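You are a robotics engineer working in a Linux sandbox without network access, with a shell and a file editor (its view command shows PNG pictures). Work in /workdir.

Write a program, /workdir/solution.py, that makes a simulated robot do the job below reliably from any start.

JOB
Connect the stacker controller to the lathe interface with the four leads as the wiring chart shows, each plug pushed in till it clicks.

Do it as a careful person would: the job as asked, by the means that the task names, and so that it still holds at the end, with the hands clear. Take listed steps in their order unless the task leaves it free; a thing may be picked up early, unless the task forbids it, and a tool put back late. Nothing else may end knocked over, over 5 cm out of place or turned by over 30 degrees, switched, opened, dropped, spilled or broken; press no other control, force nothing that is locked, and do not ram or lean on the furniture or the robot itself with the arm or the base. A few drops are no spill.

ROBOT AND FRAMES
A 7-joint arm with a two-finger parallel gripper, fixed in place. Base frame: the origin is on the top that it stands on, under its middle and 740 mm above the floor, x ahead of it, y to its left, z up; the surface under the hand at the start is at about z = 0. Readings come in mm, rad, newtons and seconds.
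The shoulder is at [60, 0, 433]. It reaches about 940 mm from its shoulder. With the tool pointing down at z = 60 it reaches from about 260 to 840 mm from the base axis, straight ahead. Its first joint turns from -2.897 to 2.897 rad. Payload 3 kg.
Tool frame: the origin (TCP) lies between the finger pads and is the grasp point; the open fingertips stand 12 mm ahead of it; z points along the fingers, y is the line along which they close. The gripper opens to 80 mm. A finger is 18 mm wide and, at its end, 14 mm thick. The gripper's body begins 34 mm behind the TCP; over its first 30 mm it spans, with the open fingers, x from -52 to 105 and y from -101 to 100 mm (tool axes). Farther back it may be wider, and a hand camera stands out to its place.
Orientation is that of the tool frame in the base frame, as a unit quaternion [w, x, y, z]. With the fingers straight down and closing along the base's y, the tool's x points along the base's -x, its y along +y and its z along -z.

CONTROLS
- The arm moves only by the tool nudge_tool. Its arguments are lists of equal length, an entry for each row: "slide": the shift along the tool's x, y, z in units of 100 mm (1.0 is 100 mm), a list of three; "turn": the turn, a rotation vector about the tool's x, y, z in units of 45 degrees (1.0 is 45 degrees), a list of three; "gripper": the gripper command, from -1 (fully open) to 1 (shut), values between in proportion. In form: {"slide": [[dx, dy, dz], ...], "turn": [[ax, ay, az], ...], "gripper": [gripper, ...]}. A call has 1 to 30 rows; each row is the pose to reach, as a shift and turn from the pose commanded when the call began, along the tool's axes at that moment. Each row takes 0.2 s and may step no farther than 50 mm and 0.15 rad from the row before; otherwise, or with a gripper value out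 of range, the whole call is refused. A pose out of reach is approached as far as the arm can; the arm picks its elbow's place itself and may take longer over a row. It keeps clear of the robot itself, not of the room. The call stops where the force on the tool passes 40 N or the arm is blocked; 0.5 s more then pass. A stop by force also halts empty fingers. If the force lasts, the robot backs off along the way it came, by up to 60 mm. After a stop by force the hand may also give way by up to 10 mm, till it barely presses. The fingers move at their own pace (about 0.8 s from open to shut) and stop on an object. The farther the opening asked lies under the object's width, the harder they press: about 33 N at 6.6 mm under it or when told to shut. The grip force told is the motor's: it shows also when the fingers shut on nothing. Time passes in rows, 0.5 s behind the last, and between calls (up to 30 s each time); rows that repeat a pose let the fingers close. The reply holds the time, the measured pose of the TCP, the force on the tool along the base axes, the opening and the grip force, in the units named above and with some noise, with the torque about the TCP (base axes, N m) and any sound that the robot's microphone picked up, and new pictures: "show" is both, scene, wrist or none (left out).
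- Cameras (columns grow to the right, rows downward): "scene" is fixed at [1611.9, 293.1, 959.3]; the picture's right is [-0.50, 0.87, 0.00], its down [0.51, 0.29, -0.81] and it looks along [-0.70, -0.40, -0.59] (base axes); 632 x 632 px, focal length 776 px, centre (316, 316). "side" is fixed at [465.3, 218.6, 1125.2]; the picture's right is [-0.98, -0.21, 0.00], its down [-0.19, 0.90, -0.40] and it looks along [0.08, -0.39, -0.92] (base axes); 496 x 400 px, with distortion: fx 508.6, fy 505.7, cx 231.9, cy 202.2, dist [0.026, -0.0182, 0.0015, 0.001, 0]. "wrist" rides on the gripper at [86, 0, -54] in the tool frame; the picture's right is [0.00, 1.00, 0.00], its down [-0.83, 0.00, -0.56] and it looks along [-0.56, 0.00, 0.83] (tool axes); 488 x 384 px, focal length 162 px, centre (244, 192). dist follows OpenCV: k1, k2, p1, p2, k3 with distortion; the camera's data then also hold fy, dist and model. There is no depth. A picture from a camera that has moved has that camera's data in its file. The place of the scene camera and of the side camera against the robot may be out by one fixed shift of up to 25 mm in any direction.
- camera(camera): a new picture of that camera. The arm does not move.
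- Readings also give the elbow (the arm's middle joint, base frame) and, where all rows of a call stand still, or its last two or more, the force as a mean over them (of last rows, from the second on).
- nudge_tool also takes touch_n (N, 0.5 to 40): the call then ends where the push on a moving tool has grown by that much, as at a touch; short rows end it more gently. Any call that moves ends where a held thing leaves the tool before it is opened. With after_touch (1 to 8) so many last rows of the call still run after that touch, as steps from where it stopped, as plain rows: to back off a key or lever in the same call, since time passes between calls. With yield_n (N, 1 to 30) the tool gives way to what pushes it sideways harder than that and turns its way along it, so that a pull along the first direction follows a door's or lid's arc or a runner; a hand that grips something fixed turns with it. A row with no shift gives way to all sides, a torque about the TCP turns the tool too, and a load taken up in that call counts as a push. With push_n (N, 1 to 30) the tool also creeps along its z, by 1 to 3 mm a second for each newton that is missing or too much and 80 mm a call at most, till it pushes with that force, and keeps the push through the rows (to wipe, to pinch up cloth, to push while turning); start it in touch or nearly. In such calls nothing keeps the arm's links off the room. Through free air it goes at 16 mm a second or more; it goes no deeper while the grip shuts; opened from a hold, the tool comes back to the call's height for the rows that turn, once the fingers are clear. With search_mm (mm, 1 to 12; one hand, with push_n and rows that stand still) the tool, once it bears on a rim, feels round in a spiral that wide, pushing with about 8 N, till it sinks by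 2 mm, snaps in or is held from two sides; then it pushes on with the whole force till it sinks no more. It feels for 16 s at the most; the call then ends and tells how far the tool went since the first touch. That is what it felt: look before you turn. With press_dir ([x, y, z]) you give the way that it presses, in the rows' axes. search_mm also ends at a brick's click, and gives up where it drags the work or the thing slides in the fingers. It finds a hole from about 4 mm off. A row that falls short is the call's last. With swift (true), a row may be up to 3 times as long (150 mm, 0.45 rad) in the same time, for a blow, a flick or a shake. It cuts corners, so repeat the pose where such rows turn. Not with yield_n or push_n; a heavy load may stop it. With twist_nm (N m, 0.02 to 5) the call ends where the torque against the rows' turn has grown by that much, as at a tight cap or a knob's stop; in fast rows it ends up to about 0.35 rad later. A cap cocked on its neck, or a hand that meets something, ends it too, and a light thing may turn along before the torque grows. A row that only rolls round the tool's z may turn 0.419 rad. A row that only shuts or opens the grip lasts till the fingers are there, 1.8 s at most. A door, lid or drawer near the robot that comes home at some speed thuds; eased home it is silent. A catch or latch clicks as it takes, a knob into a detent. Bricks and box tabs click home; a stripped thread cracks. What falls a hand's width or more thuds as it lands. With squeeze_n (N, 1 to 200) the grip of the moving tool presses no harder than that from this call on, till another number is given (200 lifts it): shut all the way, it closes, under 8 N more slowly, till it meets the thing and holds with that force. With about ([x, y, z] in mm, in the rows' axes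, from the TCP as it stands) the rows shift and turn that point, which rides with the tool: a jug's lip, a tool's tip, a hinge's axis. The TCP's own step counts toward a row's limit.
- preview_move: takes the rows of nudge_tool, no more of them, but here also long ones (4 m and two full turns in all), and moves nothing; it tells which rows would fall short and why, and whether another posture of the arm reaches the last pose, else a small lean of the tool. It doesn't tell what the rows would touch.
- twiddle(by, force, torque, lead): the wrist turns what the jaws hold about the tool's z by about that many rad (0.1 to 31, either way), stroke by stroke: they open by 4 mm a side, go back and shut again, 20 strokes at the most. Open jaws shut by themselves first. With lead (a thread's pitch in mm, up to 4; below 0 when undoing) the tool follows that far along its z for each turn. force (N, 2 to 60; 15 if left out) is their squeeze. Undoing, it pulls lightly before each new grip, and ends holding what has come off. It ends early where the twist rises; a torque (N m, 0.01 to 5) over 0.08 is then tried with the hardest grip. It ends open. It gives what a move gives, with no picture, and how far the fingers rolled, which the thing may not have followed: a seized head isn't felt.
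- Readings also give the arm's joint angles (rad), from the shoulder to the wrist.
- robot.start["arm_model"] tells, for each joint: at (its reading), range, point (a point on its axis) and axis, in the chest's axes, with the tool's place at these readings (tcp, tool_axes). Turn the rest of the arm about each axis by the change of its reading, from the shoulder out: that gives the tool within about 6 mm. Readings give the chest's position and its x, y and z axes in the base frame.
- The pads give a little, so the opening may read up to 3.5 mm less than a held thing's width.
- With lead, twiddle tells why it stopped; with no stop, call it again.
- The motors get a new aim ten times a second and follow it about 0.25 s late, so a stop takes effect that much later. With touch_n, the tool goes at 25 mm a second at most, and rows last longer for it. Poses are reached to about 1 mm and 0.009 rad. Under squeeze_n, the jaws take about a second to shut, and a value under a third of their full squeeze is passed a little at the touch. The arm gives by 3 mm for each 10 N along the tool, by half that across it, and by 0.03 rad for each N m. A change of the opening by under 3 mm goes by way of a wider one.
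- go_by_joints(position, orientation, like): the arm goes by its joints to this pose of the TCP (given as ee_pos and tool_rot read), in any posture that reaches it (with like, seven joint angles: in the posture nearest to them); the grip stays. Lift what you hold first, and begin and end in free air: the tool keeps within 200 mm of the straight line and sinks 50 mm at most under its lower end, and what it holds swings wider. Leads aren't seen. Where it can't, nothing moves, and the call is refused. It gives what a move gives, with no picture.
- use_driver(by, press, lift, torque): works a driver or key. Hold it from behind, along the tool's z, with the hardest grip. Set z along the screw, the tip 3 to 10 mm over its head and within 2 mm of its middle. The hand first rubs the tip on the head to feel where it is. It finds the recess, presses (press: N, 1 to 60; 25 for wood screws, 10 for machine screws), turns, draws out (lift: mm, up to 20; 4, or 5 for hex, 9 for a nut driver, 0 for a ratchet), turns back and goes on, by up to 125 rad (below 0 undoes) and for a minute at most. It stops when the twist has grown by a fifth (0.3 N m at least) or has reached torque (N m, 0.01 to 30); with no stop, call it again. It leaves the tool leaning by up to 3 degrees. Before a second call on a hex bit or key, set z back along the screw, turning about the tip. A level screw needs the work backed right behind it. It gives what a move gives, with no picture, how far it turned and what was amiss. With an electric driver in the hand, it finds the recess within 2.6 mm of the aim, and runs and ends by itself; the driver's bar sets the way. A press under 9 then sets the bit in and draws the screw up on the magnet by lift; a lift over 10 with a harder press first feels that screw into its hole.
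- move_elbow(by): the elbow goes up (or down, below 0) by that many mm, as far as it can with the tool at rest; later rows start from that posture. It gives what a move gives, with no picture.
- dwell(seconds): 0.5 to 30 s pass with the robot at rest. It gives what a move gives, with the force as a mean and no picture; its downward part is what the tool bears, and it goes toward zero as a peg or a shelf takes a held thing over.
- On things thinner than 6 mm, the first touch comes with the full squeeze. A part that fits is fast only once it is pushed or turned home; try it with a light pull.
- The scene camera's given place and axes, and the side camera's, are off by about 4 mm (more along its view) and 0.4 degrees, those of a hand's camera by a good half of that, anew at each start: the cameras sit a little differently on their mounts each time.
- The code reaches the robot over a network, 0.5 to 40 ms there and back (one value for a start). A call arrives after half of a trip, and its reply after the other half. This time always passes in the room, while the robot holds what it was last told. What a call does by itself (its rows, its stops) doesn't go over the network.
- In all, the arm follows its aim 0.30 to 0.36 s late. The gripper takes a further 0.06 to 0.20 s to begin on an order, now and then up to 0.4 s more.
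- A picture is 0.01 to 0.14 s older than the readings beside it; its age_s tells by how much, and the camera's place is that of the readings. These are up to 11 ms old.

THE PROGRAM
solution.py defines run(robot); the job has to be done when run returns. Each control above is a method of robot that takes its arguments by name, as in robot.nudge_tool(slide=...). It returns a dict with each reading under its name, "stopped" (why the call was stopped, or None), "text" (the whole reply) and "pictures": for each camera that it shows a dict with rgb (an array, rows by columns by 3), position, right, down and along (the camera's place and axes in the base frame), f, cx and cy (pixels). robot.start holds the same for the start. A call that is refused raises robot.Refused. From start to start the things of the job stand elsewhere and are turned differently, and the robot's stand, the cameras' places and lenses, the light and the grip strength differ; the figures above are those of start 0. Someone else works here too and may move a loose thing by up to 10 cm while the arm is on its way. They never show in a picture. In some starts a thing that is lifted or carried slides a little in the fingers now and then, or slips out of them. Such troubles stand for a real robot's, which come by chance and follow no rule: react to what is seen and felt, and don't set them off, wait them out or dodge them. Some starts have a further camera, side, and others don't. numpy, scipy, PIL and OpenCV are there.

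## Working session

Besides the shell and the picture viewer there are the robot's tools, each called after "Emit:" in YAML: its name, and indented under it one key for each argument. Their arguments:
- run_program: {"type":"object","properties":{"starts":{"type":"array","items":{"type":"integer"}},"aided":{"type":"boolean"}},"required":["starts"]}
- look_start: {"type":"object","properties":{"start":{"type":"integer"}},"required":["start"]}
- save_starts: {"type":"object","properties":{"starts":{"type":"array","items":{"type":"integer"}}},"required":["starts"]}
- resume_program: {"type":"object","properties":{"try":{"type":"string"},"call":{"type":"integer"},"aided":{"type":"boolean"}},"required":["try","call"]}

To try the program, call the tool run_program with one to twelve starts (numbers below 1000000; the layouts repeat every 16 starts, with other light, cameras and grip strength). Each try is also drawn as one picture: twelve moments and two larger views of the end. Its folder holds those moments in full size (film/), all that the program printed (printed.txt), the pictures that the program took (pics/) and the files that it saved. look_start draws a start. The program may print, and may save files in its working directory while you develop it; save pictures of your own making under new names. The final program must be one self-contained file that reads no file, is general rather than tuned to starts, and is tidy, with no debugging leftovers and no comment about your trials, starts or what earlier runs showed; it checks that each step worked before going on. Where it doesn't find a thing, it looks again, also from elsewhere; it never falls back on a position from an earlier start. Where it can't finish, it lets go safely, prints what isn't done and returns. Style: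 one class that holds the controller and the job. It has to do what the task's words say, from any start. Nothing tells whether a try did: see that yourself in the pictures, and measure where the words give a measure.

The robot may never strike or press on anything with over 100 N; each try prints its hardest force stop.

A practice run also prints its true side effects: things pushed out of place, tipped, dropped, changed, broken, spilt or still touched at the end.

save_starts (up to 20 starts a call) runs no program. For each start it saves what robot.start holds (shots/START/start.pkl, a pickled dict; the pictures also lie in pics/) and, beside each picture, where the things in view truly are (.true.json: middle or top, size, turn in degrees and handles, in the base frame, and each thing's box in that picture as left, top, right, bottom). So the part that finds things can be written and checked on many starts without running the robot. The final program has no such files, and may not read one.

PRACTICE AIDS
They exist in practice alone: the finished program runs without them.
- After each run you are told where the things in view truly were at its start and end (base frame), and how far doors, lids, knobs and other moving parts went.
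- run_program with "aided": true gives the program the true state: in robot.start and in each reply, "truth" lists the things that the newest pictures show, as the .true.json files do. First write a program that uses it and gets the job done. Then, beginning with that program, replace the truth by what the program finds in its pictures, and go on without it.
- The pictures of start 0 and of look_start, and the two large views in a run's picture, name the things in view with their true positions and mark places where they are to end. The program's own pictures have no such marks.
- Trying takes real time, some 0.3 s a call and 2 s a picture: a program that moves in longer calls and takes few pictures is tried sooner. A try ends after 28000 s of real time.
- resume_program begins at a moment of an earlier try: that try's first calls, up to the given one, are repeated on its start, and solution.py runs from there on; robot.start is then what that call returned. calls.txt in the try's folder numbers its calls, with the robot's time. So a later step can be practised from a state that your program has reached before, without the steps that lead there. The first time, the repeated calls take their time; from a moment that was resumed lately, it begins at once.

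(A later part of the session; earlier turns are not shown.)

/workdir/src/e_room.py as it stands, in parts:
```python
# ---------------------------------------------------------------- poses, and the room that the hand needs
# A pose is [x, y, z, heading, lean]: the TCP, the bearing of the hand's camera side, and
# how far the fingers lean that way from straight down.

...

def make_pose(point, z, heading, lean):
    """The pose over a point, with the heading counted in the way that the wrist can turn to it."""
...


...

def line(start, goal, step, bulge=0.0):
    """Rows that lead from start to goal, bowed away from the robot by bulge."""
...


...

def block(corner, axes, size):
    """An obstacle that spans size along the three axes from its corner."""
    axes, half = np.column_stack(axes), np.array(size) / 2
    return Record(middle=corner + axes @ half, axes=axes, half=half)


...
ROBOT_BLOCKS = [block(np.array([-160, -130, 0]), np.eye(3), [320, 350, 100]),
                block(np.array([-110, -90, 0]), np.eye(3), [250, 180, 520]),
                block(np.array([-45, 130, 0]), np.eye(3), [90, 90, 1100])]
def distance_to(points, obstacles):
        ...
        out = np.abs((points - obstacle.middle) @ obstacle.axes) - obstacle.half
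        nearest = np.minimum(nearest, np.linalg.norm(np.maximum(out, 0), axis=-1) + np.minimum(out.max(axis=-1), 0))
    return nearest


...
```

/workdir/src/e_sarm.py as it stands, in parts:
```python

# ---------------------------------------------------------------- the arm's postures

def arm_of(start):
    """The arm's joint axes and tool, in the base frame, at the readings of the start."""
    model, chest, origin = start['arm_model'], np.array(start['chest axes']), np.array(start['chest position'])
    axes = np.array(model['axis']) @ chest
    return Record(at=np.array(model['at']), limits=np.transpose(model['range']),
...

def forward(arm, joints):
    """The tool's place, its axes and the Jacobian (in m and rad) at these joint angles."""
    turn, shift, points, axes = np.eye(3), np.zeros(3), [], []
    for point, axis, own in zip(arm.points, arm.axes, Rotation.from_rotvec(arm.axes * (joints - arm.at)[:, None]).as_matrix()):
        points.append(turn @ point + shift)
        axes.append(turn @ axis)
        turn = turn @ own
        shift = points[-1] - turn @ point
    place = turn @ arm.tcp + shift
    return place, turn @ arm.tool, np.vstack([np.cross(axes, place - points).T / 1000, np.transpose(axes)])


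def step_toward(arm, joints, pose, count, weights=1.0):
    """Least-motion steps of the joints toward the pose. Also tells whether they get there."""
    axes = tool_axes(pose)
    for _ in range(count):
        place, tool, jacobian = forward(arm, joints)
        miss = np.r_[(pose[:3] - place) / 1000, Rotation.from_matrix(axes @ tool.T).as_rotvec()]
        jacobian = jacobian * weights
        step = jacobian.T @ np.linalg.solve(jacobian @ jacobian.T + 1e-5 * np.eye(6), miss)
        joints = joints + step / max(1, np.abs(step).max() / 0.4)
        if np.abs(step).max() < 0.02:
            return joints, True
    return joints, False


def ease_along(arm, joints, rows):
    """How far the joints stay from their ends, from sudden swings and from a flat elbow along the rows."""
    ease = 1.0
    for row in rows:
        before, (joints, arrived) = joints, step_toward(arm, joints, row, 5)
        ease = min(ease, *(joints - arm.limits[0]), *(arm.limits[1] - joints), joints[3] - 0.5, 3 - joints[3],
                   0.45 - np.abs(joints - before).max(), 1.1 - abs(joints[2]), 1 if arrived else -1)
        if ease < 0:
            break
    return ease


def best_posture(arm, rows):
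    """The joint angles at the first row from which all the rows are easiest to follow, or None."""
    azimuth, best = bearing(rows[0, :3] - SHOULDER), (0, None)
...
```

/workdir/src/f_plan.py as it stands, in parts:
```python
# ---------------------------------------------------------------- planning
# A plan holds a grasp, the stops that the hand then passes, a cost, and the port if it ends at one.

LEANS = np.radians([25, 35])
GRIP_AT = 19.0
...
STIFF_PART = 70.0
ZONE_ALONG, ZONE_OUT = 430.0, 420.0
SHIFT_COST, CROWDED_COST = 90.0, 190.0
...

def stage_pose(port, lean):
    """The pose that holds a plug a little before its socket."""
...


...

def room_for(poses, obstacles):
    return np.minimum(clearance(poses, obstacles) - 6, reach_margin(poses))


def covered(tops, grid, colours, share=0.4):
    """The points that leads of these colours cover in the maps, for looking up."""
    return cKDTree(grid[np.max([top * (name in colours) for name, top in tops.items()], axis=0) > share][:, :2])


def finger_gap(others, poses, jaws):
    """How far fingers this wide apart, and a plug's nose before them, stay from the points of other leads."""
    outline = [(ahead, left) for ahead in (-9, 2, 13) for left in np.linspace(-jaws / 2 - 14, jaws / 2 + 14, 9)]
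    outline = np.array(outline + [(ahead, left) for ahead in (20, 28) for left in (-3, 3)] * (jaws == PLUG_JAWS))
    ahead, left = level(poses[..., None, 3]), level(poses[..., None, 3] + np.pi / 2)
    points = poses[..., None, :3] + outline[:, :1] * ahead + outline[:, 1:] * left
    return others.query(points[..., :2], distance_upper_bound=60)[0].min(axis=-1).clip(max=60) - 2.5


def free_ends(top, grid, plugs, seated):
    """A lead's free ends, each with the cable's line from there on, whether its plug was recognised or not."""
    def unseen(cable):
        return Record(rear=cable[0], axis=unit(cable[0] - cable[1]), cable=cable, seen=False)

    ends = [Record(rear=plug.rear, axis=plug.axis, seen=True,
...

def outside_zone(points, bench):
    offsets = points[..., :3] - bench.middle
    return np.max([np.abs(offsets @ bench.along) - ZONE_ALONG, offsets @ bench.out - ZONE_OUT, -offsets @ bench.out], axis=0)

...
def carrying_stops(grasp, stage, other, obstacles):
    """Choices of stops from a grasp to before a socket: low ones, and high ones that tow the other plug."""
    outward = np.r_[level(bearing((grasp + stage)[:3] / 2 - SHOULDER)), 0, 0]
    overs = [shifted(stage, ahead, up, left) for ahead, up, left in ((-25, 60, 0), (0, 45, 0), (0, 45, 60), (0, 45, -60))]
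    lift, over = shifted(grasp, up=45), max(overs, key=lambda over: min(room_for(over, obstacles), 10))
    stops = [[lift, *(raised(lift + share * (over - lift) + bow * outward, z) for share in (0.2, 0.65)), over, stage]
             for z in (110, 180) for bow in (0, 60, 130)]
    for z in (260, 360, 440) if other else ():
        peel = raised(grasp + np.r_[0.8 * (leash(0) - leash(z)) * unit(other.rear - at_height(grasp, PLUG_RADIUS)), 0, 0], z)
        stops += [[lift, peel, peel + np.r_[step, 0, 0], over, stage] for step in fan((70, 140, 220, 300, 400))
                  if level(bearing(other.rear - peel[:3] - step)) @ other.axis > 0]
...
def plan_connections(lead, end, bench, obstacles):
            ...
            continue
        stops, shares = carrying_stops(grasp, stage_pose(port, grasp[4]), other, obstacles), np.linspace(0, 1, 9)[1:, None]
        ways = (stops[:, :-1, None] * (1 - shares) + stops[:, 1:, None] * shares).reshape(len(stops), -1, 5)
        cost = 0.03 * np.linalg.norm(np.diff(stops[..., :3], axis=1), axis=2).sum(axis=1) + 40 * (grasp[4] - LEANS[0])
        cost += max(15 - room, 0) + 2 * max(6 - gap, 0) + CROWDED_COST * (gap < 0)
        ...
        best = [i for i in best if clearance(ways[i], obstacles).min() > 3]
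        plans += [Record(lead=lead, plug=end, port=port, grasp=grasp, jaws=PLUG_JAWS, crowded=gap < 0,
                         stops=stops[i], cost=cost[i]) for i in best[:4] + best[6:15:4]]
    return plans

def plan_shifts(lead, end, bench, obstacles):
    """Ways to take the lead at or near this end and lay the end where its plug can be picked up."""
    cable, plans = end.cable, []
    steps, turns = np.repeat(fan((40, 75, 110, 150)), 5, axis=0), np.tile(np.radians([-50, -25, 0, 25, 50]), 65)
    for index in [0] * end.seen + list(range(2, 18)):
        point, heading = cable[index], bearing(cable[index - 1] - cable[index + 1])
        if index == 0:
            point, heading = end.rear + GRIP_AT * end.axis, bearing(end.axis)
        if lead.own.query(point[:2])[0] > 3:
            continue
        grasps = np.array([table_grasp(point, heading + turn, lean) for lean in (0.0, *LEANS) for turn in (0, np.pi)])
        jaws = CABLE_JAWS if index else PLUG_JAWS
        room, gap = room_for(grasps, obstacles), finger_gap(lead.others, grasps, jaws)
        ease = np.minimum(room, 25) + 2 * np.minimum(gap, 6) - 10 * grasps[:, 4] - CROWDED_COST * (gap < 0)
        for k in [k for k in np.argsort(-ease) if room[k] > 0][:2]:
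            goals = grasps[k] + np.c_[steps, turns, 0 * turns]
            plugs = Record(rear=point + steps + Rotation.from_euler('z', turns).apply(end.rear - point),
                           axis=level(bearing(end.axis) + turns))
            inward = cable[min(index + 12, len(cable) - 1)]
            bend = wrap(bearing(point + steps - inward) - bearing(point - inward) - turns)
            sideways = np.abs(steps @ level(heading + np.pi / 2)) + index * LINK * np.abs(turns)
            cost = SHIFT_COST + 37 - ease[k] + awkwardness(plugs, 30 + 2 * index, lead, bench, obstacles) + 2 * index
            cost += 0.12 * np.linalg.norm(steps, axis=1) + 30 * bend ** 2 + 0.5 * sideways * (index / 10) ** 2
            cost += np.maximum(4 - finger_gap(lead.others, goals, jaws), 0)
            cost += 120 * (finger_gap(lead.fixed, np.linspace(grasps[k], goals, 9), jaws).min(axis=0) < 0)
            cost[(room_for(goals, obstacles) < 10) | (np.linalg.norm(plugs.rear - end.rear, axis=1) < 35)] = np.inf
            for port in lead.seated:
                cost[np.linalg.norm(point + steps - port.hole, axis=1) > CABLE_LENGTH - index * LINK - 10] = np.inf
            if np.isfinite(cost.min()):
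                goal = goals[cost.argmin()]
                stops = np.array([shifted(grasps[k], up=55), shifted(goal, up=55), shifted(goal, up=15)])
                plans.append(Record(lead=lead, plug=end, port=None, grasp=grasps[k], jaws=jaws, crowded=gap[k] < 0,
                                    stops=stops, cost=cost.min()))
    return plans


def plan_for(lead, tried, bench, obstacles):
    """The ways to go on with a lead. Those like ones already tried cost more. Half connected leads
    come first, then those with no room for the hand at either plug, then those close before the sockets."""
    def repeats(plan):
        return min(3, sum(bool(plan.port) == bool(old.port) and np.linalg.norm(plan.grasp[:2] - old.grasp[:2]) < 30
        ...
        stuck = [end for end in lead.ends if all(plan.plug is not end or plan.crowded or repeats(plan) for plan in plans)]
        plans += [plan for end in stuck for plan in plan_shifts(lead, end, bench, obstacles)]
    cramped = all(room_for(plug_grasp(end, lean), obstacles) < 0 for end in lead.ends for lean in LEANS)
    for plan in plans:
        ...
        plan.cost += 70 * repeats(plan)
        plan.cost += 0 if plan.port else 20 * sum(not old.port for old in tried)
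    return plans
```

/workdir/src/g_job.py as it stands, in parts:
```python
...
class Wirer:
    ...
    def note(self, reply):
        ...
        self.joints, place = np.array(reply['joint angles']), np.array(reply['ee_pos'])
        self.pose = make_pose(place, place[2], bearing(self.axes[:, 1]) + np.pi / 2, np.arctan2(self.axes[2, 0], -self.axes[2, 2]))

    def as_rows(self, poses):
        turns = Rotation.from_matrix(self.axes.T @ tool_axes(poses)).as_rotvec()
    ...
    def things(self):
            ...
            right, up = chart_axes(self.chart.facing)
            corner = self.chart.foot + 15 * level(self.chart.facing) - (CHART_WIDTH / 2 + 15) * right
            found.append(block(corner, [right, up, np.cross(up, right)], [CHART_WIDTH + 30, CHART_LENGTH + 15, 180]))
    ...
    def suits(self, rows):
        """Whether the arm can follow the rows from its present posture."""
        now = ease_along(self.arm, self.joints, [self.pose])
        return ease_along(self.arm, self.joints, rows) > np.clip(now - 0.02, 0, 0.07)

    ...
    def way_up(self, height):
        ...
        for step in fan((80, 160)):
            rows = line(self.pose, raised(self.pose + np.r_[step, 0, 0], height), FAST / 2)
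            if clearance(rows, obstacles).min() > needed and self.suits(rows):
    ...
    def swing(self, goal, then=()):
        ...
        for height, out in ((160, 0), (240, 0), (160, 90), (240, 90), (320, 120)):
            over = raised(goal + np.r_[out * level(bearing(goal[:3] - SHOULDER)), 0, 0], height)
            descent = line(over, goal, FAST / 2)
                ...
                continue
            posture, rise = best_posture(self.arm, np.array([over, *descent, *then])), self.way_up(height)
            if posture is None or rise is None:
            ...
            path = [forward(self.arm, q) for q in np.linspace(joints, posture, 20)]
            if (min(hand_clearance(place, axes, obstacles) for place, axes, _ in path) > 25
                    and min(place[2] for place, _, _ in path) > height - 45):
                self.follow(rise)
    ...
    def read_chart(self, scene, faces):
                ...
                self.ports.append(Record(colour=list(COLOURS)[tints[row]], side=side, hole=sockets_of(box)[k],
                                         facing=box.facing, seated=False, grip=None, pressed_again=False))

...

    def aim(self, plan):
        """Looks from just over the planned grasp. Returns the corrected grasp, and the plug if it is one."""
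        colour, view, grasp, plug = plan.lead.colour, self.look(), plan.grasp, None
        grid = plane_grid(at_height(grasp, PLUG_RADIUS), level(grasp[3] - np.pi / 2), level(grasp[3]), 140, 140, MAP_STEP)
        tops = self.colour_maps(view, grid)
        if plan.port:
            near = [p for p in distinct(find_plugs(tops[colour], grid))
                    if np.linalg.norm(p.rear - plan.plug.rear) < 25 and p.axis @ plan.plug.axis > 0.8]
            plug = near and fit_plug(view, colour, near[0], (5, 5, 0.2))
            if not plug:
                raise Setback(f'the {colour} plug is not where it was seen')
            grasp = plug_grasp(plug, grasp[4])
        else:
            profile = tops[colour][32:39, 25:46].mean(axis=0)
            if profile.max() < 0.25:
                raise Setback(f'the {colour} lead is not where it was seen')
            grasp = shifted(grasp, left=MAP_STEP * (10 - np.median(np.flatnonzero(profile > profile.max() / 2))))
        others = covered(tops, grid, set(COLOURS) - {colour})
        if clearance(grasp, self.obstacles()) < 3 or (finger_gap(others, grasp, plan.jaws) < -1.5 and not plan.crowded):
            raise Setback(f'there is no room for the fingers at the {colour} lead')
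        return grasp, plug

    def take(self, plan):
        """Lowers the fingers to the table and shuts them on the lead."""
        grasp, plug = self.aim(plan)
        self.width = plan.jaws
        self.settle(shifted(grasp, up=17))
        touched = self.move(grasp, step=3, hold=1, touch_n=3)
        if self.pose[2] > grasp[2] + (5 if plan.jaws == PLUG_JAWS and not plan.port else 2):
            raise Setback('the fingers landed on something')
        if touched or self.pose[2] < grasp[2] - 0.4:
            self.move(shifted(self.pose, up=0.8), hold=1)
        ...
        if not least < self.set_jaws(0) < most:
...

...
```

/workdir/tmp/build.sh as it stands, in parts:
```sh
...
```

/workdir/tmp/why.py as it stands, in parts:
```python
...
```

```bash
cd /workdir && cat > tmp/e1.py <<'EOF'
exec(open('/workdir/tmp/edit.py').read())
edit('src/e_room.py', pairs=[
("""# A pose is [x, y, z, heading, lean]: the TCP, the bearing of the hand's camera side, and
# how far the fingers lean that way from straight down.""", """# A pose is [x, y, z, heading, lean, roll]: the TCP, the bearing of the hand's camera side, how far
# the fingers lean that way from straight down, and how far the hand is rolled over to its left."""),
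("""def block(corner, axes, size):
    \"\"\"An obstacle that spans size along the three axes from its corner.\"\"\"""", """def block(corner, axes, size, rim=0.0):
    \"\"\"An obstacle that spans size along the three axes from its corner, and a rounded rim more.\"\"\""""),
("axes=axes, half=half)", "axes=axes, half=half, rim=rim)"),
("block(np.array([-110, -90, 0]), np.eye(3), [250, 180, 520]),", "block(np.array([-40, 0, 0]), np.eye(3), [100, 0, 450], rim=78),"),
("""        nearest = np.minimum(nearest, np.linalg.norm(np.maximum(out, 0), axis=-1) + np.minimum(out.max(axis=-1), 0))
""", """        away = np.linalg.norm(np.maximum(out, 0), axis=-1) + np.minimum(out.max(axis=-1), 0)
        nearest = np.minimum(nearest, away - obstacle.rim)
"""),
], spans=[("def make_pose(", "def line(", '''def make_pose(point, z, heading, lean, roll=0.0):
    """The pose over a point, with the heading counted in the way that the wrist can turn to it."""
    middle = bearing(point - SHOULDER) + WRIST_MIDDLE
    return np.stack(np.broadcast_arrays(point[..., 0], point[..., 1], z, middle + wrap(heading - middle), lean, roll), -1)


def stepped(pose, step):
    return pose + np.concatenate([step, np.zeros_like(step)], axis=-1)


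def shifted(pose, ahead=0.0, up=0.0, left=0.0):
    return stepped(pose, ahead * level(pose[3]) + left * level(pose[3] + np.pi / 2) + up * UP)


def raised(pose, z):
    return np.r_[pose[:2], max(pose[2], z), pose[3:]]


def tool_axes(pose):
    ahead, lean, roll = level(pose[..., 3]), pose[..., 4:5], pose[..., 5:]
    up = UP * np.cos(roll) + np.cross(UP, ahead) * np.sin(roll)
    x = ahead * np.cos(lean) + up * np.sin(lean)
    z = ahead * np.sin(lean) - up * np.cos(lean)
    return np.stack([x, np.cross(z, x), z], axis=-1)


''')])
s=open('/workdir/src/e_sarm.py').read()
s=s[:s.index('def forward(')]+'''def forward(arm, joints):
    """The tool's place and axes, the Jacobian (in m and rad) and two points in the wrist at these joint angles."""
    turn, shift, points, axes = np.eye(3), np.zeros(3), [], []
    turns = Rotation.from_rotvec(arm.axes * (joints - arm.at)[:, None]).as_matrix()
    for point, axis, own in zip(arm.points, arm.axes, turns):
        points.append(turn @ point + shift)
        axes.append(turn @ axis)
        turn = turn @ own
        shift = points[-1] - turn @ point
    place = turn @ arm.tcp + shift
    return Record(place=place, axes=turn @ arm.tool, wrist=[points[5], points[5] + 65 * axes[5]],
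                  jacobian=np.vstack([np.cross(axes, place - points).T / 1000, np.transpose(axes)]))


def step_toward(arm, joints, pose, count, weights=1.0):
    """Least-motion steps of the joints toward the pose. Gives the joints, the wrist and whether they get there."""
    axes = tool_axes(pose)
    for _ in range(count):
        now = forward(arm, joints)
        miss = np.r_[(pose[:3] - now.place) / 1000, Rotation.from_matrix(axes @ now.axes.T).as_rotvec()]
        jacobian = now.jacobian * weights
        step = jacobian.T @ np.linalg.solve(jacobian @ jacobian.T + 1e-5 * np.eye(6), miss)
        joints = joints + step / max(1, np.abs(step).max() / 0.4)
        if np.abs(step).max() < 0.02:
            return joints, now.wrist, True
    return joints, now.wrist, False


def ease_along(arm, joints, rows, things):
    """How far the arm stays from its joints' ends, sudden swings, a flat elbow and the things along the rows."""
    ease, wrists = 1.0, []
    for row in rows:
        before, (joints, wrist, arrived) = joints, step_toward(arm, joints, row, 5)
        wrists.append(wrist)
        ease = min(ease, *(joints - arm.limits[0]), *(arm.limits[1] - joints), joints[3] - 0.5, 3 - joints[3],
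                   0.45 - np.abs(joints - before).max(), 1.1 - abs(joints[2]), 1 if arrived else -1)
        if ease < 0:
            return ease
    return min(ease, (distance_to(np.array(wrists), things).min() - WRIST_RADIUS) / 150)


def best_posture(arm, rows, things):
    """The joint angles at the first row from which all the rows are easiest to follow, or None."""
    azimuth, best = bearing(rows[0, :3] - SHOULDER), (0, None)
    for swivel in (0.3, 0.0, 0.6, -0.3, -0.6):
        for roll in (0.0, -1.5, 1.5):
            seed = [azimuth - 0.6 * swivel, 0.5, swivel, 2.2, roll, 0.7, np.pi + azimuth - rows[0, 3] - 0.8 * roll]
            joints, _, arrived = step_toward(arm, np.array(seed), rows[0], 25, np.arange(7) != 2)
            ease = ease_along(arm, joints, rows, things) if arrived else 0
            if ease > 0.17:
                return joints
            best = max(best, (ease, joints), key=lambda option: option[0])
    return best[1] if best[0] > 0.02 else None
'''
s=s.replace("postures\n\n","postures\n\nWRIST_RADIUS = 63.0\n\n\n",1)
open('/workdir/src/e_sarm.py','w').write(s)

edit('src/f_plan.py', pairs=[
("# A plan holds a grasp, the stops that the hand then passes, a cost, and the port if it ends at one.",
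 "# A plan holds a spot on a lead, the grasp there and its opening (none for a sweep), the stops that\n# the hand then passes, a cost, and the port if it ends at one."),
("LEANS = np.radians([25, 35])", "LEANS, ROLLS = np.radians([25, 35]), np.radians([0, 8, -8, 15, -15])"),
("    outward = np.r_[level(bearing((grasp + stage)[:3] / 2 - SHOULDER)), 0, 0]\n", "    outward = level(bearing((grasp + stage)[:3] / 2 - SHOULDER))\n"),
("""    stops = [[lift, *(raised(lift + share * (over - lift) + bow * outward, z) for share in (0.2, 0.65)), over, stage]
             for z in (110, 180) for bow in (0, 60, 130)]""", """    between = lift + np.array([[0.2], [0.65]]) * (over - lift)
    stops = [[lift, *(raised(stop, z) for stop in stepped(between, bow * outward)), over, stage]
             for z in (110, 180) for bow in (0, 60, 130)]"""),
("""        peel = raised(grasp + np.r_[0.8 * (leash(0) - leash(z)) * unit(other.rear - at_height(grasp, PLUG_RADIUS)), 0, 0], z)
        stops += [[lift, peel, peel + np.r_[step, 0, 0], over, stage]""", """        toward = unit(other.rear - at_height(grasp, PLUG_RADIUS))
        peel = raised(stepped(grasp, 0.8 * (leash(0) - leash(z)) * toward), z)
        stops += [[lift, peel, stepped(peel, step), over, stage]"""),
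("""        stops, shares = carrying_stops(grasp, stage_pose(port, grasp[4]), other, obstacles), np.linspace(0, 1, 9)[1:, None]
        ways = (stops[:, :-1, None] * (1 - shares) + stops[:, 1:, None] * shares).reshape(len(stops), -1, 5)
""", """        stops = carrying_stops(grasp, stage_pose(port, grasp[4], obstacles), other, obstacles)
        shares = np.linspace(0, 1, 9)[1:, None]
        ways = (stops[:, :-1, None] * (1 - shares) + stops[:, 1:, None] * shares).reshape(len(stops), -1, 6)
"""),
("""        plans += [Record(lead=lead, plug=end, port=port, grasp=grasp, jaws=PLUG_JAWS, crowded=gap < 0,
                         stops=stops[i], cost=cost[i])""", """        plans += [Record(lead=lead, plug=end, spot=spots_along(lead, end, 1)[0], grasp=grasp, jaws=PLUG_JAWS, port=port,
                         crowded=gap < 0, stops=stops[i], cost=cost[i])"""),
("""        plans += [plan for end in stuck for plan in plan_shifts(lead, end, bench, obstacles)]
""", """        plans += [plan for end in stuck for planner in (plan_shifts, plan_sweeps)
                  for plan in planner(lead, end, bench, obstacles)]
"""),
("20 * sum(not old.port for old in tried)", "25 * sum(not old.port and old.begun for old in tried)"),
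], spans=[
("def stage_pose(", "def covered(", '''def room_for(poses, obstacles):
    return np.minimum(clearance(poses, obstacles) - 6, reach_margin(poses))


def stage_pose(port, lean, obstacles):
    """The pose that holds a plug a little before its socket, rolled about the plug where that gives more room."""
    place = port.hole + (STAGE_GAP + PLUG_LENGTH - GRIP_AT) * level(port.facing)
    rise = np.cos(ROLLS[:, None]) * UP - np.sin(ROLLS[:, None]) * box_across(port)
    stages = stepped(make_pose(place, SOCKET_Z, port.facing + np.pi, lean, ROLLS), 9 * rise)
    room = np.min([room_for(stages, obstacles), room_for(stepped(stages, 45 * UP), obstacles)], axis=0)
    return stages[np.argmax(np.minimum(room, 8) - 20 * np.abs(ROLLS))]


def pose_for_plug(held, port, depth, rise=0.0):
    """The pose that brings the tip of the plug in the hand this deep into the socket, in line with it."""
    tip = port.hole - depth * level(port.facing) + rise * UP
    heading = port.facing + np.pi + np.arcsin(held.axis[1])
    pose = make_pose(tip, 0, heading, np.arctan2(held.axis[2], held.axis[0]), port.roll)
    pose[:3] = tip - tool_axes(pose) @ (held.rear + PLUG_LENGTH * held.axis)
    return pose


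'''),
("def outside_zone(", "    offsets = points[..., :3]", '''def spots_along(lead, end, count):
    """Places where the lead shows: its plug at this end, then points of its cable, link by link."""
    cable = end.cable
    spots = [Record(link=0, point=end.rear + GRIP_AT * end.axis, heading=bearing(end.axis), radius=PLUG_RADIUS)] * end.seen
    return spots + [Record(link=i, point=cable[i], heading=bearing(cable[i - 1] - cable[i + 1]), radius=CABLE_RADIUS)
                    for i in range(2, count) if lead.own.query(cable[i, :2])[0] < 3]


def outside_zone(points, bench):
'''),
("def plan_shifts(", "def plan_for(", '''def plan_shifts(lead, end, bench, obstacles):
    """Ways to take the lead at or near this end and lay the end where its plug can be picked up."""
    steps, turns = np.repeat(fan((40, 75, 110, 150)), 5, axis=0), np.tile(np.radians([-50, -25, 0, 25, 50]), 65)
    effort, plans = SHIFT_COST + 37 + 0.12 * np.linalg.norm(steps, axis=1), []
    for other in lead.ends:
        if np.linalg.norm(other.rear - end.rear) > 0.85 * CABLE_LENGTH:
            along = unit(other.rear - end.rear)
            dragged = Record(rear=other.rear + 0.8 * np.outer(steps @ along, along), axis=other.axis)
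            trouble = awkwardness(dragged, 30, lead, bench, obstacles)
            effort += 0.4 * (trouble - trouble[0]) + 0.2 * np.maximum(steps @ along, 0)
    for spot in spots_along(lead, end, 18):
        point, link, jaws = spot.point, spot.link, CABLE_JAWS if spot.link else PLUG_JAWS
        grasps = np.array([table_grasp(point, spot.heading + turn, lean) for lean in (0.0, *LEANS) for turn in (0, np.pi)])
        room, gap = room_for(grasps, obstacles), finger_gap(lead.others, grasps, jaws)
        ease = np.minimum(room, 25) + 2 * np.minimum(gap, 6) - 10 * grasps[:, 4] - CROWDED_COST * (gap < 0)
        for k in [k for k in np.argsort(-ease) if room[k] > 0][:2]:
            goals = stepped(grasps[k], steps) + np.outer(turns, np.arange(6) == 3)
            plugs = Record(rear=point + steps + Rotation.from_rotvec(np.outer(turns, UP)).apply(end.rear - point),
                           axis=level(bearing(end.axis) + turns))
            inward = end.cable[min(link + 12, len(end.cable) - 1)]
            bend = wrap(bearing(point + steps - inward) - bearing(point - inward) - turns)
            sideways = np.abs(steps @ level(spot.heading + np.pi / 2)) + link * LINK * np.abs(turns)
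            cost = effort - ease[k] + awkwardness(plugs, 30 + 2 * link, lead, bench, obstacles) + 2 * link
            cost += 30 * bend ** 2 + 0.5 * sideways * (link / 10) ** 2
            cost += np.maximum(4 - finger_gap(lead.others, goals, jaws), 0)
            cost += 120 * (finger_gap(lead.fixed, np.linspace(grasps[k], goals, 9), jaws).min(axis=0) < 0)
            usable = (room_for(goals, obstacles) > 10) & (np.linalg.norm(plugs.rear - end.rear, axis=1) > 35)
            for port in lead.seated:
                usable &= np.linalg.norm(point + steps - port.hole, axis=1) < CABLE_LENGTH - link * LINK - 10
            for i in [i for i in np.argsort(cost) if usable[i]][:10]:
                stops = np.array([shifted(grasps[k], up=55), shifted(goals[i], up=55), shifted(goals[i], up=15)])
                if clearance(through(grasps[k], stops, SLOW), obstacles).min() > 3:
                    plans.append(Record(lead=lead, plug=end, spot=spot, grasp=grasps[k], jaws=jaws, port=None,
                                        crowded=gap[k] < 0, stops=stops, cost=cost[i]))
                    break
    return plans


def plan_sweeps(lead, end, bench, obstacles):
    """Ways to draw a lead that lies too close along the boxes away from them, with the shut fingers."""
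    leans, yaws = np.radians(np.meshgrid([0, -12, -24], [0, 20, -20])).reshape(2, -1)
    plans = []
    for spot in spots_along(lead, end, 14):
        out = (spot.point - bench.middle) @ bench.out
        if out > SWEEP_OUT - 5 or abs(level(spot.heading) @ bench.out) > 0.5:
            continue
        behind = spot.radius + 14 + 14 * np.abs(yaws) + 10 * leans
        starts = table_grasp(spot.point - np.outer(behind, bench.out), bearing(bench.out) + yaws, leans)
        goal = table_grasp(spot.point + (SWEEP_OUT - out) * bench.out, bearing(bench.out), 0.0)
        room = np.minimum(room_for(starts, obstacles), room_for(goal, obstacles))
        k = np.argmax(np.minimum(room, 8) + 5 * leans - 5 * np.abs(yaws))
        way = line(starts[k], goal, SLOW)
        if room[k] > 0 and clearance(way, obstacles).min() > 3:
            cost = SHIFT_COST + 50 + 4 * abs(spot.link - 2) + max(15 - room[k], 0)
            cost += 40 * (finger_gap(lead.others, starts[k], 0) < 0) + 15 * (finger_gap(lead.others, way, 0).min() < 0)
            cost += 120 * (finger_gap(lead.fixed, way, 0).min() < 0)
            plans.append(Record(lead=lead, plug=end, spot=spot, grasp=starts[k], jaws=0.0, port=None,
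                                crowded=True, stops=goal[None], cost=cost))
    return plans


'''),
])
edit('src/f_plan.py', pairs=[("ZONE_ALONG, ZONE_OUT = 430.0, 420.0", "ZONE_ALONG, ZONE_OUT, SWEEP_OUT = 430.0, 420.0, 115.0")])

edit('src/g_job.py', pairs=[
("""        self.pose = make_pose(place, place[2], bearing(self.axes[:, 1]) + np.pi / 2, np.arctan2(self.axes[2, 0], -self.axes[2, 2]))
""", """        self.pose = make_pose(place, place[2], bearing(self.axes[:, 1]) + np.pi / 2,
                              np.arctan2(self.axes[2, 0], -self.axes[2, 2]), np.arcsin(self.axes[2, 1]))
"""),
("self.chart.foot + 15 * level(self.chart.facing)", "self.chart.foot + 8 * level(self.chart.facing)"),
("""        now = ease_along(self.arm, self.joints, [self.pose])
        return ease_along(self.arm, self.joints, rows) >""", """        now = ease_along(self.arm, self.joints, [self.pose], self.things())
        return ease_along(self.arm, self.joints, rows, self.things()) >"""),
("raised(self.pose + np.r_[step, 0, 0], height)", "raised(stepped(self.pose, step), height)"),
("raised(goal + np.r_[out * level(bearing(goal[:3] - SHOULDER)), 0, 0], height)", "raised(stepped(goal, out * level(bearing(goal[:3] - SHOULDER))), height)"),
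("best_posture(self.arm, np.array([over, *descent, *then])), self.way_up(height)", "best_posture(self.arm, np.array([over, *descent, *then]), self.things()), self.way_up(height)"),
("""            if (min(hand_clearance(place, axes, obstacles) for place, axes, _ in path) > 25
                    and min(place[2] for place, _, _ in path) > height - 45):""",
"""            if all(hand_clearance(at.place, at.axes, obstacles) > 25 and at.place[2] > height - 45 for at in path):"""),
("facing=box.facing, seated=False, grip=None,", "facing=box.facing, roll=0.0, seated=False, grip=None,"),
("(rows - self.pose) * [1, 1, 1, 100, 100]", "(rows - self.pose) * np.repeat([1, 100], 3)"),
("self.move(self.pose + np.r_[way * self.held_plug().axis, 0, 0], step=2, hold=2)", "self.move(stepped(self.pose, way * self.held_plug().axis), step=2, hold=2)"),
("""        out = level(port.facing)
        for rise in (0, 6, -6):
            self.settle(pose_for_plug(self.held, port.hole + 4 * out + rise * UP, -out))
""", """        for rise in (0, 6, -6):
            self.settle(pose_for_plug(self.held, port, -4, rise))
"""),
("""        port, out = plan.port, level(plan.port.facing)
""", """        port = plan.port
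        port.roll = plan.stops[-1, 5]
"""),
("pose_for_plug(self.held, port.hole - NOSE_LENGTH * out, -out)", "pose_for_plug(self.held, port, NOSE_LENGTH)"),
("""        out = level(port.facing)
        grasp = pose_for_plug(port.grip, port.hole + (gap - NOSE_LENGTH) * out, -out)
""", """        grasp = pose_for_plug(port.grip, port, NOSE_LENGTH - gap)
"""),
("""            tried.append(plan)
            if self.reach(above, then=through(above, [plan.grasp, *plan.stops, *home], FAST)):
""", """            plan.begun = self.reach(above, then=through(above, [plan.grasp, *plan.stops, *home], FAST))
            tried.append(plan)
            if plan.begun:
"""),
], spans=[("    def aim(self, plan):", "    def carry(self, rows):", '''    def aim(self, plan):
        """Looks from just over the planned grasp. Returns the corrected grasp, and the plug if it is one."""
        colour, spot, view, plug = plan.lead.colour, plan.spot, self.look(), None
        right = level(spot.heading - np.pi / 2)
        grid = plane_grid(at_height(spot.point, spot.radius), right, level(spot.heading), 140, 140, MAP_STEP)
        tops = self.colour_maps(view, grid)
        if plan.port:
            near = [p for p in distinct(find_plugs(tops[colour], grid))
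                    if np.linalg.norm(p.rear - plan.plug.rear) < 25 and p.axis @ plan.plug.axis > 0.8]
            plug = near and fit_plug(view, colour, near[0], (5, 5, 0.2))
            if not plug:
                raise Setback(f'the {colour} plug is not where it was seen')
            grasp = plug_grasp(plug, plan.grasp[4])
        else:
            profile = tops[colour][32:39, 25:46].mean(axis=0)
            if profile.max() < 0.25:
                raise Setback(f'the {colour} lead is not where it was seen')
            grasp = stepped(plan.grasp, MAP_STEP * (np.median(np.flatnonzero(profile > profile.max() / 2)) - 10) * right)
        gap = finger_gap(covered(tops, grid, set(COLOURS) - {colour}), grasp, plan.jaws)
        if clearance(grasp, self.obstacles()) < 1 or (gap < -1.5 and not plan.crowded):
            raise Setback(f'there is no room for the fingers at the {colour} lead')
        return grasp, plug

    def take(self, plan):
        """Lowers the fingers to the table and, unless they are to sweep the lead along, shuts them on it."""
        grasp, plug = self.aim(plan)
        self.width = plan.jaws
        self.settle(shifted(grasp, up=17))
        touched = self.move(grasp, step=3, hold=1, touch_n=3)
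        if self.pose[2] > grasp[2] + (5 if plan.jaws == PLUG_JAWS and not plan.port else 2):
            raise Setback('the fingers landed on something')
        if touched or self.pose[2] < grasp[2] - 0.4:
            self.move(shifted(self.pose, up=0.8), hold=1)
        least, most = (0.8, 5.5) if plan.spot.link else (10, 15)
        if plan.jaws and not least < self.set_jaws(0) < most:
            raise Setback(f'the fingers did not get hold of the {plan.lead.colour} lead')
        self.taken_at = self.pose
        if plug:
            rear, axis = (plug.rear - self.pose[:3]) @ self.axes, plug.axis @ self.axes
            self.held = Record(rear=rear * [1, 0, 1], axis=unit(axis * [1, 0, 1]))

''')])
EOF
python3 tmp/e1.py
python3 - <<'EOF'
import re
for f,ps in {'tmp/dbg.py':[("v.size == 5","v.size == 6"),("[0, 0, 0, 0, s.pose[4]]","[0, 0, 0, 0, s.pose[4], 0]"),("else 'shift'","else 'shift' if plan.jaws else 'sweep'")],
 'tmp/mkres.py':[("[0,0,0,0,LEANS[0]]","[0,0,0,0,LEANS[0],0]"),("p.pressed_again=False","p.pressed_again=False; p.roll=getattr(p,'roll',0.)")],
 'tmp/why.py':[("*p.stops],40))","*p.stops],40),w.things())"),("'C' if p.port else 'S'","'C' if p.port else 'S' if p.jaws else 'W'"),("uv(p.stops[2])","uv(p.stops[min(2,len(p.stops)-1)]),'roll',round(np.degrees(p.stops[-1,5]))")]}.items():
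    s=open('/workdir/'+f).read()
    for a,b in ps:
        assert a in s,(f,a); s=s.replace(a,b)
    open('/workdir/'+f,'w').write(s)
EOF
grep -n ", 0, 0\]" src/*.py; for a in "018_start8 0" "018_start10 0" "018_start15 0" "018_start15 12" "018_start7 8" "018_start7 22"; do echo "== $a"; ( time python3 tmp/why.py $a 3 ) 2>&1 | grep -v "^user\|^sys\|^$"; done
```

```text
src/e_room.py:78:                block(np.array([-40, 0, 0]), np.eye(3), [100, 0, 450], rim=78),
== 018_start8 0
red [((136, 198), 53, True, 27, [96, 0, 36, 71, 0, 36]), ((-326, 36), -180, True, 27, [10, 104, 58, -9, 117, 58])]
    C 96 (148, 213) lean 25 -> (-64, 36) roll 0 260 [-0.6  0.7  0.3  2.2  1.1  0.2  0.8]
    C 97 (148, 213) lean 25 -> (-112, 108) roll 0 260 [-0.6  0.7  0.3  2.2  1.1  0.2  0.8]
    C 97 (148, 213) lean 25 -> (-38, 138) roll 0 260 [-0.6  0.7  0.3  2.2  1.1  0.2  0.8]
yellow [((332, 53), -7, True, 27, [1, 42, 58, -2, 42, 58]), ((-186, 60), -180, True, 27, [-41, 131, -2, -41, 155, -2])]
    S 130 (293, 57) lean 0 -> (346, 110) roll 0 68 [-0.7  1.1  0.3  1.4 -0.4  0.7 -3.3]
    S 130 (293, 57) lean 0 -> (346, 110) roll 0 68 [-0.7  1.1  0.3  1.4 -0.4  0.7 -0.1]
    W 142 (293, 43) lean -12 -> (293, 115) roll 0 13 [-0.7  1.1  0.3  1.5 -0.8  0.7  1.7]
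green [((174, 110), 0, True, 27, [9, 13, 16, 9, 13, 16]), ((-344, 138), -180, True, 27, [-20, 34, 58, -20, 46, 58])]
    C 240 (193, 110) lean 25 -> (416, 397) roll 0 260 None
    C 247 (193, 110) lean 35 -> (416, 397) roll 0 260 [-0.9  1.   0.3  2.2 -0.4 -0.5 -3.5]
    C 255 (193, 110) lean 25 -> (410, 229) roll 0 260 None
blue [((328, 241), -7, True, 27, [148, 92, 58, 148, 92, 58]), ((-182, 341), 173, True, 27, [-11, 26, 58, 2, 55, 58])]
    C 241 (347, 238) lean 25 -> (349, 104) roll 0 180 [-0.5  1.1  0.3  1.6 -1.2  0.1 -2.2]
    C 245 (347, 238) lean 25 -> (349, 104) roll 0 119 [-0.5  1.1  0.3  1.6 -1.2  0.1 -2.2]
    C 246 (347, 238) lean 25 -> (387, 151) roll 0 260 [-0.5  1.1  0.3  1.6 -1.2  0.1 -2.2]
real	0m3.446s
== 018_start10 0
red [((250, 66), -7, True, 27, [-31, 68, 31, -30, 76, 31]), ((-270, 82), -180, True, 27, [-15, 79, 58, -19, 109, 58])]
    S 141 (-289, 82) lean 0 -> (-183, 188) roll 0 68 [-0.4  0.7 -0.6  2.8  2.1  0.5 -2.3]
    W 147 (-230, 66) lean 0 -> (-230, 115) roll 0 13 [-1.2  0.6  0.   2.5  2.2 -0.  -1.1]
    W 148 (-190, 65) lean -12 -> (-190, 115) roll 0 13 [-0.2  0.8 -0.6  2.6  2.1  0.3 -0.4]
yellow [((338, 124), -7, True, 27, [40, -1, 58, 35, 9, 58]), ((-180, 146), -180, True, 27, [45, 124, 35, 45, 158, 35])]
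    C 202 (-199, 146) lean 25 -> (-166, 79) roll 0 260 [-1.6  0.6  0.3  2.7 -0.8  0.5  0.3]
    C 203 (-199, 146) lean 25 -> (-166, 208) roll 0 260 [-1.6  0.6  0.3  2.7 -0.8  0.5  0.3]
    C 207 (-199, 146) lean 25 -> (-139, 284) roll 0 260 [-1.6  0.6  0.3  2.7 -0.8  0.5  0.3]
green [((294, 304), 15, True, 27, [195, 45, 55, 191, 53, 55]), ((-220, 229), -172, True, 27, [-1, 80, 48, 11, 114, 48])]
    C 246 (313, 309) lean 25 -> (278, 158) roll 0 119 [-1.   1.2  0.3  1.3 -0.6  0.2 -3. ]
    C 249 (313, 309) lean 25 -> (318, 274) roll 0 260 [-1.   1.2  0.3  1.3 -0.6  0.2 -3. ]
    C 250 (-239, 226) lean 35 -> (-188, 140) roll 0 119 [-1.3  0.6  0.3  2.7 -0.6  0.6  0.3]
blue [((-146, 319), -172, True, 27, [89, 148, 41, 102, 184, 41]), ((354, 226), 15, True, 27, [142, -9, 58, 133, 1, 58])]
    C 234 (-165, 316) lean 25 -> (-194, 156) roll 0 110 [-1.   0.6  0.3  2.6 -0.4  0.5  0.4]
    C 236 (-165, 316) lean 25 -> (-135, 145) roll 0 110 [-1.   0.6  0.3  2.6 -0.4  0.5  0.4]
    C 238 (-165, 316) lean 25 -> (-135, 145) roll 0 180 [-1.   0.6  0.3  2.6 -0.4  0.5  0.4]
real	0m3.645s
== 018_start15 0
red [((-147, 64), 180, True, 27, [-37, 144, -2, -37, 176, -2]), ((369, 32), -8, True, 27, [19, -7, 39, 14, 3, 39])]
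    C 149 (388, 29) lean 35 -> (167, 444) roll 0 440 None
    C 170 (388, 29) lean 35 -> (320, 414) roll 0 440 None
    C 185 (388, 29) lean 35 -> (52, 320) roll 0 440 None
yellow [((-303, 57), 180, True, 27, [4, 55, 58, -9, 77, 58]), ((213, 29), -8, True, 27, [-42, 55, -2, -47, 55, -2])]
    W 152 (-263, 44) lean -24 -> (-263, 115) roll 0 13 None
    W 153 (-244, 41) lean -24 -> (-243, 115) roll 0 13 None
    W 160 (-224, 38) lean -24 -> (-223, 115) roll 0 13 None
green [((261, 187), -8, True, 27, [86, 103, 22, 86, 103, 22]), ((-260, 198), 165, True, 27, [-32, 27, 58, -26, 56, 58])]
    C 269 (280, 185) lean 25 -> (432, 399) roll 0 260 [ 0.3  1.1  0.3  1.6 -1.3  0.2 -2.1]
    C 270 (280, 185) lean 25 -> (173, 468) roll 0 440 [ 0.7  1.   0.   1.8  0.3 -0.1 -3.4]
    C 270 (280, 185) lean 25 -> (214, 346) roll 0 440 [ 0.7  1.   0.   1.8  0.3 -0.1 -3.4]
blue [((363, 110), -15, True, 27, [47, 16, 36, 40, 25, 36]), ((-140, 204), 150, True, 27, [36, 108, -2, 52, 142, -2])]
    C 233 (382, 106) lean 25 -> (323, 417) roll 0 260 [ 0.4  1.3  0.3  1.1 -0.7  0.4 -2.7]
    C 234 (382, 106) lean 25 -> (257, 429) roll 0 360 [ 0.4  1.3  0.3  1.1 -0.7  0.4 -2.7]
    C 238 (382, 106) lean 25 -> (164, 446) roll 0 440 [ 0.6  1.3  0.   1.2 -0.1  0.3 -3. ]
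real	0m3.562s
== 018_start15 12
yellow [((-303, 57), 180, True, 27, [4, 55, 58, -9, 77, 58]), ((213, 27), 0, True, 27, [-40, 28, 58, -42, 28, 58])]
    S 177 (-322, 57) lean 0 -> (-375, 4) roll 0 68 [-1.1  0.6  0.3  2.7 -2.4  0.2  0.8]
real	0m1.659s
== 018_start7 8
red [((370, 132), -8, True, 27, [69, 77, 58, 61, 85, 58]), ((-155, 158), 180, True, 27, [-1, 55, 49, 7, 86, 49])]
    C 243 (-174, 158) lean 35 -> (-100, 117) roll 0 119 [-1.3  0.7  0.6  2.7 -1.2  0.8  0.5]
    C 244 (-174, 158) lean 35 -> (-49, 85) roll 0 119 [-0.9  0.6  0.3  2.8 -0.9  0.6  0.4]
    C 246 (-174, 158) lean 35 -> (-100, 117) roll 0 180 [ 0.1  0.5 -0.3  2.8  0.1  0.4 -0.3]
green [((95, 148), 0, True, 27, [24, 54, -2, 32, 54, -2]), ((-402, 98), 172, False, 27, [-49, 9, 58, -50, 16, 58])]
    C 392 (114, 148) lean 25 -> (337, 425) roll 0 260 None
    C 399 (114, 148) lean 35 -> (337, 425) roll 0 260 None
    C 448 (114, 148) lean 25 -> (424, 295) roll 0 260 None
blue [((-49, 315), -173, True, 27, [100, 130, 58, 116, 166, 58])]
    S 95 (-68, 312) lean 0 -> (-108, 312) roll 0 68 [ 0.5  0.6  0.   2.5  2.3  0.  -2. ]
    S 95 (-68, 312) lean 0 -> (-108, 312) roll 0 68 [-0.4  0.6  0.3  2.6 -2.   0.2 -1.4]
    S 99 (-9, 321) lean 0 -> (-49, 321) roll 0 68 [-0.4  0.6  0.3  2.5 -1.7  0.2  1.3]
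real	0m10.791s
== 018_start7 22
green [((-203, 40), 172, True, 27, [-39, 79, 58, -47, 106, 58])]
blue [((-89, 370), -150, True, 27, [62, 113, 58, 77, 148, 58])]
    S 95 (-106, 361) lean 0 -> (-69, 345) roll 0 68 [-0.2  0.6  0.3  2.7 -2.1  0.2  1.7]
    S 95 (-106, 361) lean 0 -> (-69, 345) roll 0 68 [-0.2  0.6  0.3  2.7 -2.1  0.2 -1.5]
    S 99 (-53, 388) lean 0 -> (-16, 372) roll 0 68 [ 0.3  0.6  0.3  2.8  0.7 -0.3 -0.6]
real	0m6.510s
```

```bash
cd /workdir && cat > tmp/t1.py <<'EOF'
__name__='x'; exec(open('/workdir/tmp/why.py').read())
w,views=state('018_start7',8); obs=w.obstacles(); b=w.bench
l=[l for l in w.leads_in(views) if l.colour=='blue'][0]; e=l.ends[0]; port=l.ports[0]
for lean in LEANS[:1]:
    g=plug_grasp(e,lean); st=stage_pose(port,lean,obs); print(g,st,'stage',[clearance(st,[o]).round(0) for o in obs],reach_margin(st))
    for r in ROLLS:
        s2=st.copy(); s2[5]=r; print(r,[clearance(s2,[o]).round(0) for o in obs],reach_margin(s2),reach_margin(shifted(s2,up=45)))
    for a,u,lf in ((-25, 60, 0), (0, 45, 0), (0, 45, 60), (0, 45, -60),(35,0,0),(47,0,0)):
        o=shifted(st,a,u,lf); print('  ',a,u,lf,clearance(o,obs).round(0),reach_margin(o).round(0))
    stops=carrying_stops(g,st,None,obs); shares=np.linspace(0,1,9)[1:,None]
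    ways=(stops[:, :-1, None] * (1 - shares) + stops[:, 1:, None] * shares).reshape(len(stops), -1, 6)
    print(reach_margin(ways).min(axis=1), clearance(ways,obs).min(axis=1), clearance(ways,obs).argmin(axis=1), reach_margin(ways).argmin(axis=1))
def allp(pose):
    out=[]; az=bearing(pose[:3]-SHOULDER)
    for sw in (-1.,-.6,0,.6,1.):
        for roll in (0,-1.5,1.5,-2.6,2.6):
            seed=[az-0.6*sw,0.5,sw,2.2,roll,0.7,np.pi+az-pose[3]-0.8*roll]
            q,_,ok=step_toward(w.arm,np.array(seed),pose,40,np.arange(7)!=2)
            if ok and not any(np.abs(q-o).max()<.1 for o in out): out.append(q)
    return np.array(out).round(2).tolist()
w,views=state('018_start15',0); obs=w.obstacles()
l=[l for l in w.leads_in(views) if l.colour=='yellow'][0]
for p in plan_sweeps(l,l.ends[0],w.bench,obs)[:3]: print(p.grasp,reach_margin(p.grasp),allp(p.grasp))
EOF
python3 tmp/t1.py
```

```text
[332.38  61.77  15.68   3.27   0.44   0.  ] [ 188.09 -181.31   58.91    4.71    0.44   -0.14] stage [-5.0, -29.0, 163.0, 35.0, 151.0, 427.0, 323.0, 55.0, 274.0] 3.9663377230166077
0.0 [7.0, -2.0, 175.0, 38.0, 144.0, 417.0, 315.0, 43.0, 266.0] -5.414279586337898 -44.70135628607568
0.13962634015954636 [9.0, 27.0, 192.0, 35.0, 139.0, 410.0, 309.0, 31.0, 259.0] -7.504534059107272 -44.705215044471856
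-0.13962634015954636 [-5.0, -29.0, 163.0, 35.0, 151.0, 427.0, 323.0, 55.0, 274.0] 3.9663377230166077 -36.76429944000441
0.2617993877991494 [9.0, 44.0, 210.0, 32.0, 136.0, 404.0, 300.0, 18.0, 252.0] -3.1764503599047202 -38.154924022657696
-0.2617993877991494 [-5.0, -49.0, 156.0, 32.0, 160.0, 437.0, 329.0, 65.0, 281.0] 17.371679810528178 -24.489806039719554
   -25 60 0 -34.0 -61.0
   0 45 0 -29.0 -37.0
   0 45 60 12.0 -22.0
   0 45 -60 -56.0 -35.0
   35 0 0 -6.0 18.0
   47 0 0 4.0 23.0
[-30.2  -21.81 -21.81 -56.17 -32.58 -23.14] [-29.04 -29.04 -29.04 -29.04 -29.04 -29.04] [31 31 31 31 31 31] [20 23 23 18 20 22]
[313.15 -47.89  15.62   2.35  -0.42   0.  ] 49.53195551499806 [[1.02, 1.33, -0.6, 2.86, -0.2, -0.98, 1.74], [1.34, 1.13, -0.6, 2.63, -3.45, 0.44, 5.23], [1.35, 1.13, -0.6, 2.63, 2.83, 0.44, -1.05], [0.15, 1.07, 0.0, 2.83, 0.39, -1.05, 0.69], [-0.11, 0.66, 0.0, 2.68, -2.66, 0.58, 3.36], [-0.11, 0.66, 0.0, 2.68, 3.62, 0.58, -2.92], [-1.15, 0.87, 0.6, 2.77, -2.6, 0.94, 2.66], [-1.15, 0.87, 0.6, 2.77, 3.68, 0.94, -3.63]]
[329.13 -35.86  15.62   2.35  -0.42   0.  ] 55.809055856625605 [[1.0, 1.25, -0.6, 2.84, -0.19, -0.9, 1.7], [1.28, 1.08, -0.6, 2.58, -3.44, 0.38, 5.16], [1.28, 1.08, -0.6, 2.58, 2.84, 0.38, -1.13], [0.21, 1.03, 0.0, 2.81, 0.42, -0.98, 0.71], [-0.07, 0.66, 0.0, 2.64, -2.6, 0.55, 3.35], [-0.07, 0.66, 0.0, 2.64, 3.68, 0.55, -2.94], [-1.04, 0.86, 0.6, 2.73, -2.54, 0.92, 2.7], [-1.04, 0.86, 0.6, 2.73, 3.75, 0.92, -3.58]]
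[345.1  -23.83  15.62   2.35  -0.42   0.  ] 63.383570727927236 [[1.0, 1.19, -0.6, 2.82, -0.18, -0.82, 1.67], [1.25, 1.06, -0.6, 2.53, -3.47, 0.32, 5.16], [1.26, 1.06, -0.6, 2.53, 2.81, 0.32, -1.13], [-0.03, 0.66, 0.0, 2.61, -2.54, 0.52, 3.32], [-0.03, 0.66, 0.0, 2.61, 3.74, 0.52, -2.96], [-0.95, 0.84, 0.6, 2.7, -2.47, 0.89, 2.73], [-0.95, 0.84, 0.6, 2.7, 3.81, 0.89, -3.55]]
```

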